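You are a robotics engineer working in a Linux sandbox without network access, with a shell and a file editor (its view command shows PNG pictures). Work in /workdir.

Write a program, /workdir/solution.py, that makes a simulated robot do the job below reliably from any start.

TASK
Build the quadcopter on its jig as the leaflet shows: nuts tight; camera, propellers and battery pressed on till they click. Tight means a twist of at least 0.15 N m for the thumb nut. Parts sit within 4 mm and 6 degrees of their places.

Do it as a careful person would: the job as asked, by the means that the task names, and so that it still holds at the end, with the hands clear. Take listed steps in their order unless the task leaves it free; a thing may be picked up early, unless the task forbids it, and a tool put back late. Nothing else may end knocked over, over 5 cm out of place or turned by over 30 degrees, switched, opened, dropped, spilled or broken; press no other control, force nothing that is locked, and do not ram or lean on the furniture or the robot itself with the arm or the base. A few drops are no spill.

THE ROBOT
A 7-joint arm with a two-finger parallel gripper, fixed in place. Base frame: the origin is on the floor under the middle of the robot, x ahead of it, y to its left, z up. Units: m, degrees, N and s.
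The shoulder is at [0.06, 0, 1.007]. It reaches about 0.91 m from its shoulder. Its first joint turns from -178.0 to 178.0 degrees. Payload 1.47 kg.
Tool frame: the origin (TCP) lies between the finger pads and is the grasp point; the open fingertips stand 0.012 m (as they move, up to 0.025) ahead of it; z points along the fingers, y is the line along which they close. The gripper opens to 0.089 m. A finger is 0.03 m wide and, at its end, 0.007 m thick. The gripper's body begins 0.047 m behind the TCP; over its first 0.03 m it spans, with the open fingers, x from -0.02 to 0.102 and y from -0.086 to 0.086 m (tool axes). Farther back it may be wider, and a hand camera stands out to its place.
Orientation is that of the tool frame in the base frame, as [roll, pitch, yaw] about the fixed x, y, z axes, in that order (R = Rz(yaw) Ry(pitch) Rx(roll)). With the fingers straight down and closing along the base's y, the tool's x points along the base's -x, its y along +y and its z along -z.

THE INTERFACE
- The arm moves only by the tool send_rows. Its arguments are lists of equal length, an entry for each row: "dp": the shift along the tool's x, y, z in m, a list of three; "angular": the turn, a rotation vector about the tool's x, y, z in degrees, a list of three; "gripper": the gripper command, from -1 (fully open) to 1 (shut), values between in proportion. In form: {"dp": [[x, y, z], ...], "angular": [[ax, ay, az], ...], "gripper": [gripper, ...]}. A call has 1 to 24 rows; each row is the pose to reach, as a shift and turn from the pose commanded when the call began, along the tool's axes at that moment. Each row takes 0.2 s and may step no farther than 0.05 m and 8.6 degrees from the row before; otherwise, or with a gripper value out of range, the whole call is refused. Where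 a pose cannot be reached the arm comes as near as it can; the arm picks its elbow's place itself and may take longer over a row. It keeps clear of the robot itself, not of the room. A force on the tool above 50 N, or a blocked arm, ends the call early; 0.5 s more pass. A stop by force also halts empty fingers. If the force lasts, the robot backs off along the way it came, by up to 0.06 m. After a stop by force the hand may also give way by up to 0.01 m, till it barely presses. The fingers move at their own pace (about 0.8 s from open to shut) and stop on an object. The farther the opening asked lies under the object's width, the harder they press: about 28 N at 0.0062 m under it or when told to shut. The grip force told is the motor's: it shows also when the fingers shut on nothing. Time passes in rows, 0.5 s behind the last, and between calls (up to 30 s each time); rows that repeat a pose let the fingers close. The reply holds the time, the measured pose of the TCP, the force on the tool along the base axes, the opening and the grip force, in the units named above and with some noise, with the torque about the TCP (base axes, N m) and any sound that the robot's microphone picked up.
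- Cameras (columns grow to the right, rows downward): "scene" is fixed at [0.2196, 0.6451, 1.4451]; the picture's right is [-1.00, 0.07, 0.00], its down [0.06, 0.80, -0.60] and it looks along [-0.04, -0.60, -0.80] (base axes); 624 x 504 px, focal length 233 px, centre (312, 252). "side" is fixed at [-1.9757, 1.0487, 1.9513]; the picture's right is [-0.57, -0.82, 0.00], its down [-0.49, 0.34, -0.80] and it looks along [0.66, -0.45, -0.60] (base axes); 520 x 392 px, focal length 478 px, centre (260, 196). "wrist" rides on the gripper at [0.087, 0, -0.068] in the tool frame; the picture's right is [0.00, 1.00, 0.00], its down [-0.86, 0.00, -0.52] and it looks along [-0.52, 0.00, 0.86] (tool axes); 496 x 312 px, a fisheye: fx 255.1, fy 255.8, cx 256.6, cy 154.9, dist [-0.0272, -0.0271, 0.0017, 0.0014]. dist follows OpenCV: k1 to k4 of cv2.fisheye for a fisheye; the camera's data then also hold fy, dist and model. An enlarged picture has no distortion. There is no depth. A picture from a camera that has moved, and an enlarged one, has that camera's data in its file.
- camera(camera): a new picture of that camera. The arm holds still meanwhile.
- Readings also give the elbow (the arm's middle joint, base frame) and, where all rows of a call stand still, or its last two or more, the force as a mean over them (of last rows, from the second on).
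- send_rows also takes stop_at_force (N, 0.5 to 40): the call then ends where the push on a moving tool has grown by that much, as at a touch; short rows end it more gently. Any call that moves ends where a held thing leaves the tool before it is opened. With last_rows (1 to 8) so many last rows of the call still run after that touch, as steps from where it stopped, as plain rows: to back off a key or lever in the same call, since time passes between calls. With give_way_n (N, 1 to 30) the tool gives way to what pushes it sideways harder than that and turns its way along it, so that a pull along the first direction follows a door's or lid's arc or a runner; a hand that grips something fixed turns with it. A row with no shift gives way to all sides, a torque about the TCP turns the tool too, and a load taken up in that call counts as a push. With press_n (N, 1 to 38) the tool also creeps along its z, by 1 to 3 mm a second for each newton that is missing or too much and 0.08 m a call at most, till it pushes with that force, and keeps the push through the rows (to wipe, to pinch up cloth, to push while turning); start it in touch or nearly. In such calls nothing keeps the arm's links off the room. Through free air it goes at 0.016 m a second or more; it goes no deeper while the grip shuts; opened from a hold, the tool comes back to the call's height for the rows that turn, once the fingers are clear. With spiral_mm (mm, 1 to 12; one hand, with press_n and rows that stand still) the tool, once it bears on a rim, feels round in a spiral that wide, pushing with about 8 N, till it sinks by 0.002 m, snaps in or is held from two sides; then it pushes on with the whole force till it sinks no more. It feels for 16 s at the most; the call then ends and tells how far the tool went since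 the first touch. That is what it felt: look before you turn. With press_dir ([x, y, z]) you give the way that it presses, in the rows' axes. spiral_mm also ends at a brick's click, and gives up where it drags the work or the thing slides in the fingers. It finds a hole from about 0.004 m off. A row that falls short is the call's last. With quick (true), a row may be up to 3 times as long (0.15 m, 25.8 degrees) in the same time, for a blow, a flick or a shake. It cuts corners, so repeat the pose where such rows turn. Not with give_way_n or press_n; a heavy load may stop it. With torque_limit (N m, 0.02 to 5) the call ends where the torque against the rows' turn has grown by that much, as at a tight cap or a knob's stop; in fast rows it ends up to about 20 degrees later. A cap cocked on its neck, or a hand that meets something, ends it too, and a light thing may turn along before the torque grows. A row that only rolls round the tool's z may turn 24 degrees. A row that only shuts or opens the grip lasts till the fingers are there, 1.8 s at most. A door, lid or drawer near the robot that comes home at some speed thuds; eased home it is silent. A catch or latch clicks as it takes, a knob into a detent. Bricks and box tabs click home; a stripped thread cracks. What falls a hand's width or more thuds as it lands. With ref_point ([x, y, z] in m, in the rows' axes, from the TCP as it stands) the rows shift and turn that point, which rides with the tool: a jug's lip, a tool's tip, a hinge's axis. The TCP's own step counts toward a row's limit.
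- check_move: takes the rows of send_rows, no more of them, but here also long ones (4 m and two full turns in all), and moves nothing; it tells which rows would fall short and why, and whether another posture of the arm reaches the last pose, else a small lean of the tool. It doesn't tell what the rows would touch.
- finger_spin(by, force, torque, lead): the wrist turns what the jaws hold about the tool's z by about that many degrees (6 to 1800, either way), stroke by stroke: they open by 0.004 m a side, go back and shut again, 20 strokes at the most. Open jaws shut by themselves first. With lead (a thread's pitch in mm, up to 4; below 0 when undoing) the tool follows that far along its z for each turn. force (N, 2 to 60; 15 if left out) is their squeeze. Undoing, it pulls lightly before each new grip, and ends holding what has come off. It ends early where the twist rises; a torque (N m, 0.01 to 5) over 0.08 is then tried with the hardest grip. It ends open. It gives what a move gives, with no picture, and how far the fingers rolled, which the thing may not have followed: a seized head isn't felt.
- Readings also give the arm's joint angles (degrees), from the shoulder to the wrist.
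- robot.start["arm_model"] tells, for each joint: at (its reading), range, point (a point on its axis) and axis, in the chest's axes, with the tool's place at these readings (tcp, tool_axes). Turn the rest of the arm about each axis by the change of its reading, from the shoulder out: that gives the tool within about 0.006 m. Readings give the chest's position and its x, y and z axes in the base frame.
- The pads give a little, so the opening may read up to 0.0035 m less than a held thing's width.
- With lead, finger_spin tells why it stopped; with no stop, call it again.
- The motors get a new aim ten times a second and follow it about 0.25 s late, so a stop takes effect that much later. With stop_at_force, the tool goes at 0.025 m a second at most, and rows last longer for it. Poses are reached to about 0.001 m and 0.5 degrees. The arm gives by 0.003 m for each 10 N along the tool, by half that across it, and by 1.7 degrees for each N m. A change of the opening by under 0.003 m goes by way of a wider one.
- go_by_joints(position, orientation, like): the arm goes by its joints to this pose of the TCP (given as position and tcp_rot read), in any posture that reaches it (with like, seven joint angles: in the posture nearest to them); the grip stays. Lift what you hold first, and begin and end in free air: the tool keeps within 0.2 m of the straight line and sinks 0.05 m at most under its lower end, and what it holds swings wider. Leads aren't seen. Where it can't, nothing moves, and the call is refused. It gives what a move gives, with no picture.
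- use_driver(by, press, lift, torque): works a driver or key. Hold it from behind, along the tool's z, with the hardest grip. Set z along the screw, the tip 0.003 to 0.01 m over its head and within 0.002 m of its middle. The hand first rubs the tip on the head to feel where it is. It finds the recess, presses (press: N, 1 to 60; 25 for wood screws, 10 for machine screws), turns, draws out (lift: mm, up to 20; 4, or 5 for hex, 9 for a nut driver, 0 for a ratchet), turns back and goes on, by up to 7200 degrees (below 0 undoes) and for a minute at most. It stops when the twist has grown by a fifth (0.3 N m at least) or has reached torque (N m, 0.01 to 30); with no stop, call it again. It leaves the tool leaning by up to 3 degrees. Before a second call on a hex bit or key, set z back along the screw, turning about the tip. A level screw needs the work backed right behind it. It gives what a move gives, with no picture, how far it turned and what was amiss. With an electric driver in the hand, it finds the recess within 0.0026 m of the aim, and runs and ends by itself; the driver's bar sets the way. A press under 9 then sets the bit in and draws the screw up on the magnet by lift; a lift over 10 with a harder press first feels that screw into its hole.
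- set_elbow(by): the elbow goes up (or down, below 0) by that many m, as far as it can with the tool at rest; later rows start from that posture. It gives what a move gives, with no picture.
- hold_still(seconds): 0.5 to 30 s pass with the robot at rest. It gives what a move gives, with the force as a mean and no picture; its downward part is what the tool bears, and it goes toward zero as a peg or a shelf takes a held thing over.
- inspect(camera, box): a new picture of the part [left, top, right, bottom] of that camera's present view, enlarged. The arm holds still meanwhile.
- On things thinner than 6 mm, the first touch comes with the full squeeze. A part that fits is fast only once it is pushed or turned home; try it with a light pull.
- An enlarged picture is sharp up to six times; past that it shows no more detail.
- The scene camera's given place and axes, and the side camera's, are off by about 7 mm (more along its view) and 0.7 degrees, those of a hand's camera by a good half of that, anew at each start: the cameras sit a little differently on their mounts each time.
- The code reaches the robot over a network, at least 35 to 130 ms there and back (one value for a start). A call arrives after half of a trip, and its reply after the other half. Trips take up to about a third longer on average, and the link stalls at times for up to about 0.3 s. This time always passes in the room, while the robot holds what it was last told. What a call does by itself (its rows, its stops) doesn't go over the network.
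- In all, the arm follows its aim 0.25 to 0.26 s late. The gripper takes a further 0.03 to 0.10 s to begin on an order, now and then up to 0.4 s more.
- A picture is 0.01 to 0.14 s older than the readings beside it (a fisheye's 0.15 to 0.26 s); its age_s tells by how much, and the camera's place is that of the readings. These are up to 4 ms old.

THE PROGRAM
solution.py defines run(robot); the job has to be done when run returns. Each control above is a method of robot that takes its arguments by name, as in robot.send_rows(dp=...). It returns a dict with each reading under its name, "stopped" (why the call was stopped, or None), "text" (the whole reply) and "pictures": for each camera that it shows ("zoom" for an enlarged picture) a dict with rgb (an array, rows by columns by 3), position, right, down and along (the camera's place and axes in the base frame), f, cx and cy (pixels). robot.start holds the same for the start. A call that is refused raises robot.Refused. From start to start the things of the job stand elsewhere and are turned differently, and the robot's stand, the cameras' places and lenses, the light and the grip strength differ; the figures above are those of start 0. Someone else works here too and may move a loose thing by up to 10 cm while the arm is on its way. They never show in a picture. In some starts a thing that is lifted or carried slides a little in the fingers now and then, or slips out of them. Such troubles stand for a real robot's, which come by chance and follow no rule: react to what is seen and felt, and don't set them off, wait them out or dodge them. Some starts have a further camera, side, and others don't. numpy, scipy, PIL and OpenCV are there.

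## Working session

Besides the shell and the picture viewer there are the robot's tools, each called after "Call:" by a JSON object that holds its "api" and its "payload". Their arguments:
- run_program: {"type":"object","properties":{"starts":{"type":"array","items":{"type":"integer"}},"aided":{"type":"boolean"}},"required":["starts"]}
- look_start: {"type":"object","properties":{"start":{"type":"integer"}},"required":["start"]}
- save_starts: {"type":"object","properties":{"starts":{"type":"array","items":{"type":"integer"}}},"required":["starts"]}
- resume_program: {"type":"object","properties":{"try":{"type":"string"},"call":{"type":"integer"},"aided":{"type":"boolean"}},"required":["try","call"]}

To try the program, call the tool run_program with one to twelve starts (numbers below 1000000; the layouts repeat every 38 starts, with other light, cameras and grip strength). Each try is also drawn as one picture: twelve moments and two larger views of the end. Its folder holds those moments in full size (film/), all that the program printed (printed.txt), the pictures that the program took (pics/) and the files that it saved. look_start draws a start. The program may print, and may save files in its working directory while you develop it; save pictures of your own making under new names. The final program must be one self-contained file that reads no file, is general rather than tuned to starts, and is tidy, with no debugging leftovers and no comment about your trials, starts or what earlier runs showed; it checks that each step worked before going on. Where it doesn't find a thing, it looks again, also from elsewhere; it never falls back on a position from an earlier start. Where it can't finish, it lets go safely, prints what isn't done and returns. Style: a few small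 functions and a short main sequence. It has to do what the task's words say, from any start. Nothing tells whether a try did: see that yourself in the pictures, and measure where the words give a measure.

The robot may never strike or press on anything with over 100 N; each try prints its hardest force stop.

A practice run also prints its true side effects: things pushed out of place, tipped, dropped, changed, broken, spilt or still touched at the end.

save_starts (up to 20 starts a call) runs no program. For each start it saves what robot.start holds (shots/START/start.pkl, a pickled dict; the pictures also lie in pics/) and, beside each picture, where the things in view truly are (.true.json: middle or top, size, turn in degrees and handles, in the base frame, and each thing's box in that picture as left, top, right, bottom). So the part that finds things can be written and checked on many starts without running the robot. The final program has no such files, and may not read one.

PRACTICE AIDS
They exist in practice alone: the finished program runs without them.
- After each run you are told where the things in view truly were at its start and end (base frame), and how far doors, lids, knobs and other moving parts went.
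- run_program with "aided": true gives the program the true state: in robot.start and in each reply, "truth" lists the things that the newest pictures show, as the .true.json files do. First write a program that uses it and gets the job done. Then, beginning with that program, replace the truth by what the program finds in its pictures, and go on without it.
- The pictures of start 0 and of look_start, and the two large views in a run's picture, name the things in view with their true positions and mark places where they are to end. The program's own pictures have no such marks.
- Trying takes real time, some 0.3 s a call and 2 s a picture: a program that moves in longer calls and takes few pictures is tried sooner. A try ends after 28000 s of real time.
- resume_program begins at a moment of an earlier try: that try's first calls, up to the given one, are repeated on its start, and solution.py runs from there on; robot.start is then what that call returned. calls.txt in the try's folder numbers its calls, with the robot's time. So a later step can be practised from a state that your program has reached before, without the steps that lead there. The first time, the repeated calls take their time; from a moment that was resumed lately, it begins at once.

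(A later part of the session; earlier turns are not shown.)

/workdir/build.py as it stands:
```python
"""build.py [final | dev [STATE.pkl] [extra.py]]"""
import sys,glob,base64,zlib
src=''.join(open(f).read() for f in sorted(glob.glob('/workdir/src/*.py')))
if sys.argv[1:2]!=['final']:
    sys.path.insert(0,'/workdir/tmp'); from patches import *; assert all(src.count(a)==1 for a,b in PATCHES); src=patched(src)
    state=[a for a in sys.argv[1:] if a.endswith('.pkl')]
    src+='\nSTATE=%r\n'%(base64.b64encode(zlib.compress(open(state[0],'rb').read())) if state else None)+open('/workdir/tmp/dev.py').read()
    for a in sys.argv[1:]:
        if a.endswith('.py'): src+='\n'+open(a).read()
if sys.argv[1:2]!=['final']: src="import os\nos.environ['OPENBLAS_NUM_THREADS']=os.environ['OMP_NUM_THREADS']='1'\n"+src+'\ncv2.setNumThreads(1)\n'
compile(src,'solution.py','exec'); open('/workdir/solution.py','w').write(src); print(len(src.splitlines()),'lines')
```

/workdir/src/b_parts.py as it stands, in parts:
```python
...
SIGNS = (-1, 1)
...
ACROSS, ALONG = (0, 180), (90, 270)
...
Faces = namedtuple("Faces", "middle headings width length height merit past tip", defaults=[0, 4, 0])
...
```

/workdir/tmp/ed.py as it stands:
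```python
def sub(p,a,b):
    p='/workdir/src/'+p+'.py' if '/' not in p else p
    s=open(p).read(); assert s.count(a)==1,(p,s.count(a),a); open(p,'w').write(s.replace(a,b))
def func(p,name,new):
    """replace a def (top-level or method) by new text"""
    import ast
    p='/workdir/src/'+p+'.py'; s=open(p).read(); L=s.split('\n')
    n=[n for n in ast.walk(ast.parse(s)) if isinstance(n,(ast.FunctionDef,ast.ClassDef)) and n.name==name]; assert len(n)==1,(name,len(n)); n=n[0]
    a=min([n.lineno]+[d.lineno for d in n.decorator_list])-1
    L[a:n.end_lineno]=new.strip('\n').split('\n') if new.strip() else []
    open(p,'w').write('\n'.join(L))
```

```bash
cd /workdir; cat src/h_job.py; cat src/b_parts.py
```

```text
# ---------------------------------------------------------------- the job

class Job:
    """The leaflet's steps, and the clearing up that they need."""

    def __init__(self, robot):
        self.arm = Arm(robot)
        self.eyes = Eyes(self.arm)
        self.hands = Hands(self.arm, self.eyes)
        self.built, self.shaken = {}, False

    @property
    def scene(self):
        return self.eyes.scene

    def seat(self, step):
        """Where the step's part belongs, going by the part that carries it."""
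        frame = self.scene.jig.T @ ON_JIG
        if step.host is None:
            return frame
        host, back = self.built[step.host], inv(STEPS[step.host].seat)
        return min(host.T @ host.kind.twins @ back, key=lambda T: angle_between(T, frame)) @ step.seat

    def park(self, thing, views, waiting=()):
        """Stand a loose part on a free place, or first one that keeps the fingers from it. If they cannot take it, or keep
        missing it, shove it. Tell whether any of that could be done."""
        def park_first(others):
            return any(self.park(*self.eyes.find(other.kind, other), (*waiting, thing))
                       for other in others if other and other not in waiting and len(waiting) < 3)

        scene = self.scene
        if park_first([scene.lying_on(thing)]):
            return True
        grip = parking_grip(thing, scene)
        if not grip and park_first(other for other in scene.neighbours(thing) if parking_grip(thing, scene, other)):
            return True
        shove = (not grip or len(thing.misses) > 2) and (best_shove(thing, scene, 66) or best_shove(thing, scene, 33))
        if shove:
            self.hands.shove(thing, *shove)
        elif grip:
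            self.hands.pick(thing, grip, views)
            self.hands.set_down(grip.goal)
        return bool(shove or grip) or park_first(scene.neighbours(thing, 70)[:2])

    def move_aside(self, thing, views):
        """Park a part; if that works, it does not count as a try at it."""
        if not self.park(thing, views):
            raise Trouble(f"the fingers cannot get at the {thing.kind.name}")
        thing.tries -= 1

    def clear_jig(self, step):
        """Park the parts that lie in the way, but for one that this step can take straight from there."""
        for _ in range(12):
            things = sorted((t for t in self.scene.in_the_way() if t.tries < 6), key=lambda t: (t.kind is step.kind, t.tries))
            if not things or (len(things) == 1 and things[0].kind is step.kind):
                return
            thing, views = self.eyes.find(things[0].kind, things[0])
            if thing in self.scene.in_the_way():
                thing.tries += 1
                self.move_aside(thing, views)

    def make_room(self, thing):
        """After repeated failures with a part, look for what may have been overlooked, and park what crowds it."""
        self.eyes.take_stock()
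        for other in self.scene.neighbours(thing, 25)[:1]:
            self.park(*self.eyes.find(other.kind, other))

    def check_seat(self, thing, goal):
        """Whether the part is seen to sit in its seat, at a first look or at a second and more searching one."""
        if self.scene.seated(thing, self.eyes.two_looks(thing.middle, thing.shape.radius + 15)):
            return True
        return self.eyes.study(thing) and thing.kind.apart(thing.T, goal) < 2 and abs(thing.T - goal)[2, 3] < 1.8

    def check_frame(self):
        """Measure the bottom plate and the arms anew while they lie open; what has left its seat counts as loose again."""
        for number in sorted(self.built) if len(self.built) <= FRAME else ():
            thing = self.built[number]
            thing.loose = True
            if 0 in self.built and self.check_seat(thing, self.seat(STEPS[number])):
                thing.loose = False
            else:
                del self.built[number]
        self.shaken = False

    def put_in(self, thing, goal, step):
        """Put the part that is held into its seat, make it fast if the step asks for that, and check the result."""
        self.arm.clicked, self.shaken = False, True
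        if step.fix == "screw":
            goal = turned(goal, wound_back(goal @ inv(self.hands.held)))
        self.hands.insert(goal, step)
        if step.fix == "screw":
            self.hands.run_down(goal)
        elif step.fix == "click":
            self.hands.press_home(goal, self.built[0].T @ step.seat)
        else:
            self.hands.let_go()
        thing.T = goal
        self.scene.things.append(thing)
        if not (self.arm.clicked if step.fix == "click" else self.check_seat(thing, goal)):
            if step.fix == "screw":
                self.hands.run_up(goal)
            raise Trouble(f"the {thing.kind.name} is not in its seat")
        thing.loose = self.shaken = False

    def fit(self, step):
        """Bring the step's part to its seat and return it, or only make it easier to get at."""
        if step.kind in PROPELLERS.values():
            motor = self.built[step.host]
            self.scene.seated(motor, self.eyes.two_looks(carry(motor.T, (-10, 0, 15)), 45), 7)
        thing, views = self.eyes.find(step.kind)
        goals = self.seat(step) @ step.kind.twins
        thing.tries += 1
        if thing.tries % 3 == 0:
            return self.make_room(thing)
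        grip = best_grip(thing, goals, np.zeros(len(goals)), self.scene.room(thing), step)
        if self.scene.lying_on(thing) or not grip or (grip.merit < 0.2 and not thing.parked) or len(thing.misses) > 1:
            return self.move_aside(thing, views)
        self.hands.pick(thing, grip, views)
        self.put_in(thing, grip.goal, step)
        return thing

    def recover(self):
        """After a mishap, put down what is still held, look for what was dropped, and check what may have been moved."""
        if self.hands.thing:
            self.hands.set_down()
        if self.hands.dropped:
            thing, self.hands.dropped = self.hands.dropped, None
            self.eyes.trace(thing)
        if self.shaken:
            self.check_frame()

    def advance(self):
        """Have one go at the first step that is not done, and tell whether it is done now."""
        self.recover()
        number = min(set(range(len(STEPS))) - set(self.built))
        self.clear_jig(STEPS[number])
        thing = self.fit(STEPS[number])
        if thing:
            self.built[number], self.shaken = thing, len(self.built) + 1 == FRAME
        return bool(thing)

    def build(self, count):
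        """Work through the leaflet till this many parts are fitted, and tell whether they are."""
        for _ in range(count + 10):
            if len(self.built) < count and not self.keep_trying(self.advance, 30):
                break
        return len(self.built) == count

    def tighten_nuts(self):
        """Tighten the nuts by turns, so that the stack stays level, till one is found still tight or each has had two goes."""
        seats = [thing.T for thing in self.built.values() if thing.kind is NUT]
        for turn in range(1, 5):
            if self.hands.tighten(seats[turn % 2]) and turn > 2:
                break
        return True

    def keep_trying(self, action, count):
        """Repeat the action till it tells that it has worked, this many times or for half an hour at the most."""
        deadline = self.arm.reply["time_s"] + 1800
        for _ in range(count):
            try:
                if action():
                    return True
            except (Trouble, ValueError, self.arm.robot.Refused) as trouble:
                print(trouble)
            if self.arm.reply["time_s"] > deadline:
                break
        return False

    def withdraw(self):
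        """Lower whatever is still held till it touches, let go, and take the hand clear."""
        if self.hands.thing:
            self.hands.feel_to(shifted(self.arm.T, -150 * UP), 3)
            self.hands.let_go()
        self.arm.line(shifted(self.arm.T, 90 * UP), rest=2)
        return True


def run(robot):
    job = Job(robot)
    stacked = job.keep_trying(job.eyes.survey, 3) and job.build(STACK)
    tight = stacked and job.keep_trying(job.tighten_nuts, 3)
    if stacked:
        job.build(len(STEPS))
    job.keep_trying(job.withdraw, 2)
    undone = [step.kind.name for number, step in enumerate(STEPS) if number not in job.built]
    if undone or not tight:
        print("not done:", ", ".join(undone + ["tightening the nuts"] * (not tight)))


# ---------------------------------------------------------------- the kit (x to the front, z up from a part's underside)

SIGNS = (-1, 1)
CORNERS = list(itertools.product(SIGNS, SIGNS))
ALL_ROUND = range(0, 360, 15)
ACROSS, ALONG = (0, 180), (90, 270)

# Two opposite faces: their middle, the headings they run along, their distance, length and height,
# how much they are liked for a grip, how far past them the fingertips may reach, and how they are tipped over.
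Faces = namedtuple("Faces", "middle headings width length height merit past tip", defaults=[0, 4, 0])


class Kind:
    """A sort of thing: its shape, the colour it is found by, where it may be held, how many turns leave it the same,
    how else it may lie, how unsteadily, the colour of its base, from what lean it rights itself, which other
    poses look much the same, and which turns it over within the same outline."""

    def __init__(self, name, solids, key, faces=(), turns=1, rests=(), loose=1.0, ground=None, rights=20, alike=(), over=None):
        self.name, self.shape, self.key, self.faces, self.over = name, Shape(solids), key, faces, over
        self.loose, self.ground, self.rights, self.alike = loose, ground, rights, [np.eye(4), *alike]
        self.rests = [np.eye(4)] * max(2 * len(rests), 1) + [pose(turn=turn) for turn in rests]
        self.twins = pose(turn=np.outer(np.arange(turns) * 360 / turns, UP))

    def unrest(self, poses):
        """A small penalty for leaning away from the ways in which the thing lies by itself."""
        ups = np.array([R[2, :3] for R in self.rests])
        if len(self.twins) > 2:
            off = np.abs(np.arccos(np.clip(poses[:, 2, 2:3], -1, 1)) - np.arccos(ups[:, 2]))
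        else:
            off = np.arccos(np.clip(poses[:, 2, :3] @ ups.T, -1, 1))
        return (0.07 * off + 0.3 * np.maximum(off - 0.45, 0) + 0.02 * (1 - ups[:, 2])).min(1)

    def apart(self, A, B):
        """How far the points of the thing lie apart in two poses, on average."""
        points = self.shape.skin[::5]
        return np.linalg.norm(carry(A @ self.twins, points) - carry(B, points), axis=2).mean(1).min()


class Thing:
    def __init__(self, kind, T, loose=True):
        self.kind, self.shape, self.T, self.loose = kind, kind.shape, T, loose
        self.parked = self.tries = 0
        self.misses = []  # the frames of the faces that the fingers have failed to take it by, where it lies

    @property
    def middle(self):
        return carry(self.T, self.shape.middle)

    @property
    def skin(self):
        return carry(self.T, self.shape.skin)


def wall(colour, x, y, yaw, length, thickness, z0, z1, lead):
    """A guide wall whose inner face stands at x, y and has a lead-in at its top."""
    section = (0, z0), (thickness, z0), (thickness, z1), (lead, z1), (0, z1 - 1.3 * lead)
    return Solid(colour, carry(at(x, y, 0, yaw), [(u, s * length / 2, z) for s in SIGNS for u, z in section]))


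def board(name, colour, extras):
    solids = [block(colour, 0, 0, 41, 41, 3.2, 4.8, r=3), *extras,
              *[block("any", 0, 18 * s, 16, 5, 4.8, 8) for s in SIGNS],
              *[disc("brass", 15.25 * a, 15.25 * b, 7.5, 0, 8) for a, b in CORNERS],
              *[hole(15.25 * a, 15.25 * b, 4.5, 8) for a, b in CORNERS]]
    return Kind(name, solids, colour, [Faces((0, 0, 4.5), ACROSS, 41, 34, 3)], loose=0.5,
                alike=[at(yaw=yaw) for yaw in (90, 180, 270)])


def motor_arm(colour):
    solids = [block("black", -50.2, 0, 80.5, 14, 0, 6, r=2), disc("black", 0, 0, 27.6, 0, 6),
              disc("steel", 0, 0, 22, 6, 9.4), disc(colour, 0, 0, 24, 9.4, 20.1, bevel=0.8),
              disc("steel", 0, 0, 4, 22, 30, bevel=0.8), block("white", -47.5, 0, 5, 8, 6, 8.5),
              hole(-84.5, 0, 4.3, 6), hole(-66.5, 0, 4.3, 6)]
    faces = [Faces((x, 0, 3), ACROSS, 14, 40, 6, (-60 - x) / 100) for x in (-33, -46, -60)]
    faces += [Faces((0, 0, 14.5), ALL_ROUND, 24, 2, 10, -0.3)]
    return Kind(f"{colour} motor arm", solids, colour, faces, rests=[(95, 0, 0), (-95, 0, 0)], rights=34)


def propeller(colour, pitch):
    outline = (5, 2.5), (10, 4.8), (16, 6.6), (23, 7.5), (30, 7.1), (37, 6.3), (43, 5.3), (48, 2.4)
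    blade = carry(pose((0, 0, 4.4), (pitch, 0, 0)), [(x, a * y, b / 2) for x, y in outline for a, b in CORNERS])
    blade[:, 1] += math.copysign(2.6, pitch) * (blade[:, 0] / 48) ** 1.5
    solids = [disc(colour, 0, 0, 13.9, 0, 8.3), hole(0, 0, 5.4, 8.3),
              Solid(colour, blade), Solid(colour, blade * [-1, -1, 1])]
    faces = [Faces((0, 0, 4.3), ACROSS, 14, 2, 8.6, past=-1.8), *[Faces((24 * s, 0, 2.4), ACROSS, 14, 2, 2, -1.2) for s in SIGNS],
             *[Faces((0, 0, 4.2), ACROSS, 8.3, 12, 12, -0.5, -3, 90 * s) for s in SIGNS]]
    return Kind(f"{colour} propeller", solids, colour, faces, turns=2, rests=[(90, 0, 0), (-90, 0, 0), (180, 0, 0)], rights=45,
                over=at(z=8.3, yaw=math.copysign(5.2, pitch)) @ FLIP)


JIG = Kind("jig", [
    block("grey", 6, 0, 195, 195, -8, 0, bevel=0.5), block("blue", 11, 0, 122, 40, 0, 9.5),
    patch("yellow", [(88, 15.6), (88, -15.6), (101.8, 0)], 0),
    wall("blue", 80.4, 0, 0, 24, 4, 0, 14.7, 1.5), wall("blue", -58.4, 0, 180, 24, 4, 0, 14.7, 1.5),
    *[wall("blue", 8 + 58 * a, 29.4 * b, 90 * b, 10, 4, 0, 14.7, 1.5) for a, b in CORNERS],
    *[disc("blue", 66 * a, 76 * b, 22, 0, 12.5, bevel=0.4) for a, b in CORNERS]], "blue", loose=0, ground="grey")
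CARDS = [
    Kind("arm card", [
        block("tan", 0, 0, 270, 255, 0, 6),
        *[disc("black", x, 65 * s, 3.3, 6, 14) for x in (-100, -35) for s in SIGNS],
        *[block("black", x, 65 * s + y, 10, width, 6, 15.5) for x in (40, 105) for s in SIGNS
          for y, width in ((-22, 6), (38, 20))]], "tan", loose=0),
    Kind("plate card", [
        block("tan", 0, 0, 309, 247, 0, 6),
        *[disc("black", 125, y, 4, 6, 15) for y in (-95, -45, 15, 75)],
        *[block("black", x, y, 8, width, 6, 15.3) for x in (-107, -43) for y, width in ((-89.5, 40), (-3.5, 28), (77, 26))],
        *[block("tan", 52, y, 21, 21, 6, 15.3) for y in (-92, -20)]], "tan", loose=0)]

BOTTOM = Kind("bottom plate", [
    block("black", 11, 0, 138, 58, 0, 3, r=7.5),
    *[disc("steel", x * a, y * b, 3, 3, 8.6, bevel=0.6) for x, y in ((12, 11), (23.55, 24.8)) for a, b in CORNERS],
    *[disc("steel", 44 * s, 0, 5, 3, 49, bevel=1) for s in SIGNS],
    *[wall("orange", 68, 9.9 * s, 90 * s, 18, 2.7, 3, 10.8, 1) for s in SIGNS],
    *[wall("orange", 68 + 10.2 * s, 0, 90 - 90 * s, 18, 1.7, 3, 7.8, 0.8) for s in SIGNS]], "orange",
    [*[Faces((x, 0, 1.5), ACROSS, 58, 40, 3, -abs(x - 11) / 100) for x in (11, -8, 32)],
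     Faces((44, 0, 31), ALL_ROUND, 5, 2, 34, -0.5), Faces((-44, 0, 31), ALL_ROUND, 5, 2, 34, -0.8)])
CLAMP = Kind("clamp plate", [
    block("grey", 0, 0, 108, 44, 0, 3, r=5.2), *[hole(44 * s, 0, 5.6, 3) for s in SIGNS],
    *[disc("steel", 15.25 * a, 15.25 * b, 3, 3, 21.8, bevel=1) for a, b in CORNERS]], "grey",
    [*[Faces((x, 0, 1.5), ACROSS, 44, 40, 3, -abs(x) / 100) for x in (0, -18, 18, -34, 34)],
     *[Faces((15.25 * s, 0, 12), ACROSS, 33.5, 2, 16, -0.6) for s in SIGNS],
     *[Faces((0, 15.25 * s, 12), ALONG, 33.5, 2, 16, -0.6) for s in SIGNS],
     Faces((0, 0, 12), (45, 135, 225, 315), 46, 2, 16, -0.6),
     *[Faces((15.25 * a, 15.25 * b, 12), ALL_ROUND, 3, 2, 16, -1.2) for a, b in CORNERS]], turns=2)
TOP = Kind("top plate", [
    block("black", 0, 0, 116, 42, 0, 3, r=7.2), *[hole(44 * s, 0, 5.7, 3) for s in SIGNS],
    *[wall("orange", 0, 15.35 * s, 90 * s, 36, 3.1, 3, 9, 1.2) for s in SIGNS],
    *[wall("orange", 27.35 * s, 0, 90 - 90 * s, 20, 3.1, 3, 6.5, 1) for s in SIGNS]], "orange",
    [Faces((0, 0, 1.5), ACROSS, 42, 40, 3), Faces((0, 0, 6), ACROSS, 37, 36, 6, -0.3)], turns=2)
SPEED_BOARD = board("speed controller", "green", [
    disc("navy", 0, 0, 7, 0, 13.7).moved(pose((-19.8, 0, 4.8), (0, -90, 0))),
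    *[block("black", 9 * a, 6 * b, 5.7, 4.5, 4.8, 5.7) for a in (-1, 0, 1) for b in (-1.5, -0.5, 0.5, 1.5)]])
FLIGHT_BOARD = board("flight controller", "purple", [
    block("black", -4, 0, 12.2, 12.2, 4.8, 5.8), block("steel", 6, 0, 4, 4, 4.8, 4.85),
    patch("steel", [(7.8, 6.3), (7.8, -6.3), (16.2, 0)], 4.8)])
ARMS = {colour: motor_arm(colour) for colour in ("yellow", "red")}
PROPELLERS = {"yellow": propeller("yellow", -22), "red": propeller("red", 22)}
CAMERA = Kind("camera", [
    block("white", 0, 0, 18, 19, 0, 19.8, r=1.3, under=0.75),
    disc("black", 0, 0, 12.4, 8, 18, bevel=0.75).moved(pose((0, 0, 12.9), (0, 90, 0)))], "white",
    [Faces((0, 0, 10), ACROSS, 19, 16, 18), Faces((4.5, 0, 12.6), ALONG, 27, 8, 9, -0.6)],
    rests=[(90, 0, 0), (-90, 0, 0), (180, 0, 0), (0, -90, 0)],
    alike=[at(z=10) @ pose(turn=(angle, 0, 0)) @ at(z=-10) for angle in (90, 180, 270)])
SLEEVE = Kind("sleeve", [disc("teal", 0, 0, 11.6, 0, 23.8), hole(0, 0, 6.5, 23.8)], "teal",
              [Faces((0, 0, 12), ALL_ROUND, 12, 2, 23)], turns=12, rests=[(90, 0, 0)], rights=8)
NUT = Kind("thumb nut", [
    disc("gold", 0, 0, 13.2, 0, 4.6), disc("gold", 0, 0, 23.8, 4.6, 13), hole(0, 0, 5.7, 13), hole(0, 0, 7.2, -0.02)], "gold",
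    [Faces((0, 0, 8.6), ALL_ROUND, 24, 2, 8.6, past=-2)], turns=12, rests=[(50, 0, 0), (90, 0, 0), (180, 0, 0)],
    rights=16, alike=[at(z=17.2) @ FLIP])
BATTERY = Kind("battery", [
    block("blue", 0, 0, 54, 29.7, 1.3, 23.7, r=2.6, bevel=1.7, under=0.2), block("blue", 0, 0, 44, 20, 0, 1.3)], "blue",
    [Faces((0, 0, 12), ACROSS, 30, 48, 20), Faces((0, 0, 12), ALONG, 54, 26, 20, -0.3)], turns=2,
    rests=[(90, 0, 0), (-90, 0, 0), (0, 90, 0), (0, -90, 0), (180, 0, 0)], over=at(z=24) @ FLIP)

# The leaflet's steps: a part's seat on the bottom plate, the step whose part carries it, how far it is guided there,
# from how high it may slide home by itself, how high it may stand before it is made fast, how that is done,
# and how near to which spot on its length the fingers have to hold it.
Step = namedtuple("Step", "kind seat host guided drop snug fix near", defaults=[None, (0, 99)])
ON_JIG = at(z=9.5)
MOTORS = [(colour, at(66.3 * a, 75.8 * b, 3, math.degrees(math.atan2(13.8 * b, 11.55 * a))))
          for colour, a, b in (("yellow", -1, -1), ("red", -1, 1), ("red", 1, -1), ("yellow", 1, 1))]
STEPS = [Step(BOTTOM, at(), None, 5.2, 0, 2.8),
         *[Step(ARMS[colour], seat, 0, 5.6, 0, 3.3, near=(-60, 20)) for colour, seat in MOTORS],
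         Step(CLAMP, at(z=9), 0, 40, 4, 9),
         Step(SPEED_BOARD, at(z=12), 5, 19, 3, 6),
         Step(FLIGHT_BOARD, at(z=20), 5, 11, 3, 5),
         Step(CAMERA, at(68, 0, 3), 0, 7.8, 0, 3.5, "click", (0, 7)),
         *[Step(SLEEVE, at(44 * s, 0, 12), 0, 37, 12, 16) for s in SIGNS],
         Step(TOP, at(z=36), 0, 13, 3, 5),
         *[Step(NUT, at(44 * s, 0, 39), 0, 10, 0, 7, "screw", (0, 1.5)) for s in SIGNS],
         *[Step(PROPELLERS[colour], seat @ at(z=22), 1 + k, 8, 0, 5, "click", (0, 7)) for k, (colour, seat) in enumerate(MOTORS)],
         Step(BATTERY, at(z=39), 11, 6, 0, 3, "click", (0, 7))]
FRAME, STACK = 5, 14  # how many steps there are up to the last arm, and up to the last nut
SEARCH_ORDER = [SPEED_BOARD, FLIGHT_BOARD, BOTTOM, TOP, BATTERY, SLEEVE, *PROPELLERS.values(), *ARMS.values(), NUT,
                CLAMP, CAMERA]
```

```bash
cd /workdir; sed -n 1,145p src/g_hands.py
```

```text
# ---------------------------------------------------------------- looking

def viewpoints(point, far, centred):
    """Tool poses from which the hand camera sees the point from this far, and its lines of sight."""
    offsets = [(0, -3)] if centred else itertools.product((-17, 0, 17), (-14, -3))
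    heading, pitch, right, down = np.array([(h, p, *o) for o in offsets for h in ALL_ROUND for p in range(-20, 46, 8)], float).T
    tools = pointing_down(heading) @ pose(turn=np.outer(pitch, (0, 1, 0)))
    rays = unit(np.column_stack([np.tan(np.radians(right)), np.tan(np.radians(down)), np.ones(len(right))]))
    cameras = tools @ HAND_CAMERA
    rays = np.einsum("nij,nj->ni", cameras[:, :3, :3], rays)
    return shifted(tools, point - rays * far - cameras[:, :3, 3]), rays


def angle_to(rays, way):
    return np.degrees(np.arccos(np.clip(rays @ way, -1, 1)))


class Eyes:
    """The hand camera, and the scene that it has found."""

    def __init__(self, arm):
        self.arm, self.scene, self.gains = arm, None, None

    def snap(self, point, half, holding=False):
        """A view of what lies within half of the point, from where the hand is."""
        camera = self.arm.T @ self.arm.mount
        picture = self.arm.picture(point + half * np.array([[a, b, 0] for a, b in CORNERS]) @ camera[:3, :3].T)
        view = View(picture, camera, white_balance(picture) if self.gains is None else self.gains)
        view.in_front = [(finger_solids(self.arm.opening), self.arm.T)]
        if not holding:
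            view.hidden |= view.mask(*view.in_front[0])
        return view

    def look(self, point, half, far, slant=0, beside=None, roll=None, centred=False):
        """Go where the point is seen at this slant, or from beside another view, and take a view."""
        room = self.scene.room()
        tools, rays = viewpoints(point, far, centred)
        fine, stretch, rolls = posture(tools)
        cost = (np.abs(rolls - (posture(self.arm.T)[2] if roll is None else roll)) / 6 + np.abs(angle_to(rays, -UP) - slant)
                + np.linalg.norm((tools - self.arm.T)[:, :3, 3], axis=1) / 45 + np.maximum(stretch - 600, 0) / 10
                + np.maximum(240 - stretch, 0) / 4)
        if beside:
            cost += 2 * np.abs(angle_to(rays, unit(point - beside.eye)) - 35)
        usable = np.flatnonzero(fine & (np.abs(rolls) < 165))
        usable = usable[room.wide.gap(tools[usable], np.vstack([BODY_POINTS, finger_points(FULL_OPEN)])) > 12]
        for k in usable[np.argsort(cost[usable])][:8]:
            if self.arm.route(tools[k], room, opening=FULL_OPEN):
                self.arm.travel(tools[k], room, opening=FULL_OPEN)
                return self.snap(point, half)
        return None

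    def two_looks(self, point, half):
        far = max(185, 1.9 * half)
        first = self.look(point, half, far, 10) or self.look(point, half, 1.5 * far, 20)
        return list(filter(None, [first, first and self.look(point, half, far, 30, beside=first)]))

    def overview(self):
        """Find the jig from the fixed camera, go over it, and return its pose and a wide view of the bench."""
        for attempt in range(6):
            picture = self.arm.robot.camera(camera="scene")["pictures"]["scene"]
            jig, score = find_jig(View(picture, camera_pose(picture), white_balance(picture)))
            if score < 0.5:
                jig, score = find_jig(self.snap(carry(self.arm.T @ HAND_CAMERA, (0, 0, 400)), 600))
            if score > 0.5:
                tools, rays = viewpoints(jig[:3, 3], 480, True)
                fine, _, rolls = posture(tools)
                self.arm.unfold(tools[np.argmin(angle_to(rays, -UP) + np.abs(rolls) / 6 + 999 * ~fine)])
                wide = self.snap(jig[:3, 3], 700)
                jig, score = find_jig(wide)
                if score > 0.5:
                    self.gains = wide.gains
                    return jig, wide
            inward = (SHOULDER - self.arm.T[:3, 3]) * [0.15, 0.15, 0] * (attempt < 2)
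            self.arm.line(shifted(self.arm.T, inward))
            self.arm.line(shifted(pointing_down(bearing(self.arm.T[:3, 3]) + 50 * attempt - 130), self.arm.T[:3, 3]), rest=2)
        raise Trouble("the jig was not found")

    def calibrate(self, wide):
        """Fit the jig and the camera's place on the hand to views from all round, and return them."""
        jig = self.scene.jig
        views = [self.look(jig.middle, 115, far, slant, roll=roll, centred=True) for roll, slant, far in
                 ((0, 5, 300), (-70, 42, 200), (-140, 12, 190), (-140, 48, 250), (-60, 5, 180), (0, 48, 210),
                  (60, 5, 180), (140, 48, 250), (140, 12, 190), (70, 42, 200))]
        views = list(filter(None, views))
        before = views[0].T.copy()
        jig.T, _ = refine(JIG.shape, jig.T, views, LEVEL, reaches=(30, 22, 16))
        jig.T, found = refine(JIG.shape, jig.T, views, LEVEL, reaches=(16, 12, 10, 7, 5, 4, 3, 3, 2, 2, 2), mount=5)
        if found < 0.3:
            raise Trouble("the jig could not be measured")
        correction = inv(before) @ views[0].T
        self.arm.mount, wide.T[:] = self.arm.mount @ correction, wide.T @ correction
        return views

    def tiles(self, scatter=0):
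        """Views that cover the bench around the jig."""
        spots = [carry(self.scene.jig.T, RANDOM.normal((x, y * way, 0), (scatter, scatter, 0)))
                 for x, way in ((140, 1), (-30, -1), (-215, 1)) for y in range(-360, 361, 180)]
        return list(filter(None, [self.look(spot, 160, 330, centred=True) for spot in spots
                                  if self.scene.clear.under(spot) < self.scene.table + 50]))

    def survey(self):
        """Find the jig, the cards, the surroundings and the loose parts."""
        jig, wide = self.overview()
        self.scene = Scene(jig, [wide])
        views, jig = self.calibrate(wide)[:1], self.scene.jig.T
        wides = [wide, *filter(None, [self.look(carry(jig, (60, 230 * side, 0)), 480, 430, centred=True) for side in SIGNS])]
        self.scene = Scene(jig, wides)
        views += self.tiles()
        self.scene = Scene(jig, wides + views)
        self.scene.update(views)
        self.scene.chart(wides + views)
        self.scene.forget_clutter()
        return True

    def take_stock(self):
        """Find anew the cards, which may have shifted, and the parts that have not been handled yet, first on the jig:
        one may have been taken for another."""
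        close, wide = self.two_looks(self.scene.jig.middle, 130), self.tiles(20)
        cards = find_cards(wide, self.scene.jig.T)
        self.scene.things = [t for t in self.scene.things if (not t.loose or t.tries or t.parked)
                             and t.kind not in [card.kind for card in cards]] + cards
        self.scene.update(close, bars=[CLEAR_FIT])
        self.scene.update(wide)

    def study(self, thing):
        """Measure the thing and its neighbours from close by; the views, or None if it is not there."""
        for _ in range(3):
            middle = thing.middle
            views = self.two_looks(middle, thing.shape.radius + 42)
            self.scene.update(views, afresh=thing)
            if thing not in self.scene.things:
                return None
            if np.linalg.norm(thing.middle - middle) < 25:
                return views
        return None

    def find(self, kind, thing=None):
        """A loose part of this kind, freshly measured, and the views of it; looks round for it if need be."""
        for attempt in range(5):
            if thing not in self.scene.things:
                thing = min(self.scene.loose(kind), key=self.scene.burden, default=None)
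            if thing:
                views = self.study(thing)
```

```bash
cd /workdir/tmp; python - <<'E'
from ed import *
sub('b_parts','''    faces = [Faces((0, 0, 4.3), ACROSS, 14, 2, 8.6, past=-1.8), *[Faces((24 * s, 0, 2.4), ACROSS, 14, 2, 2, -1.2) for s in SIGNS],
''','''    faces = [Faces((0, 0, 4.3), ACROSS, 14, 2, 8.6, past=-1.8),
''')
E
cd /workdir; python build.py dev; cd tmp; timeout 500 python fake.py 025_start76 1 0.1 2>&1 | tail -15
```

```text
2261 lines
pick thumb nut w24 m1.35 drop0.0 pitch0 roll0 tip[0.  0.  6.3]
pick thumb nut w24 m0.80 drop0.0 pitch12 roll-0 tip[-0.3  0.3  6.4]
the fingers met something at the thumb nut
pick thumb nut w24 m0.74 drop0.0 pitch-12 roll-7 tip[-0.6  0.   6.4]
pick thumb nut w24 m1.75 drop0.0 pitch0 roll0 tip[0.  0.  6.3]
pick yellow propeller w14 m1.19 drop0.0 pitch0 roll0 tip[0.  0.  1.8]
the yellow propeller has moved
pick yellow propeller w14 m0.56 drop0.0 pitch0 roll0 tip[0. 0. 3.]
pick red propeller w14 m0.98 drop0.0 pitch6 roll0 tip[-0.2  0.   2.6]
pick red propeller w14 m1.01 drop0.0 pitch6 roll0 tip[-0.3  0.   1.8]
pick yellow propeller w14 m1.30 drop0.0 pitch0 roll0 tip[0.  0.  1.8]
pick battery w30 m0.91 drop0.0 pitch20 roll0 tip[ 0.2 -0.  11.5]
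the battery is not in its seat
pick battery w30 m1.35 drop0.0 pitch0 roll0 tip[0. 0. 6.]
calls 710 time 1308.6000000000013
```

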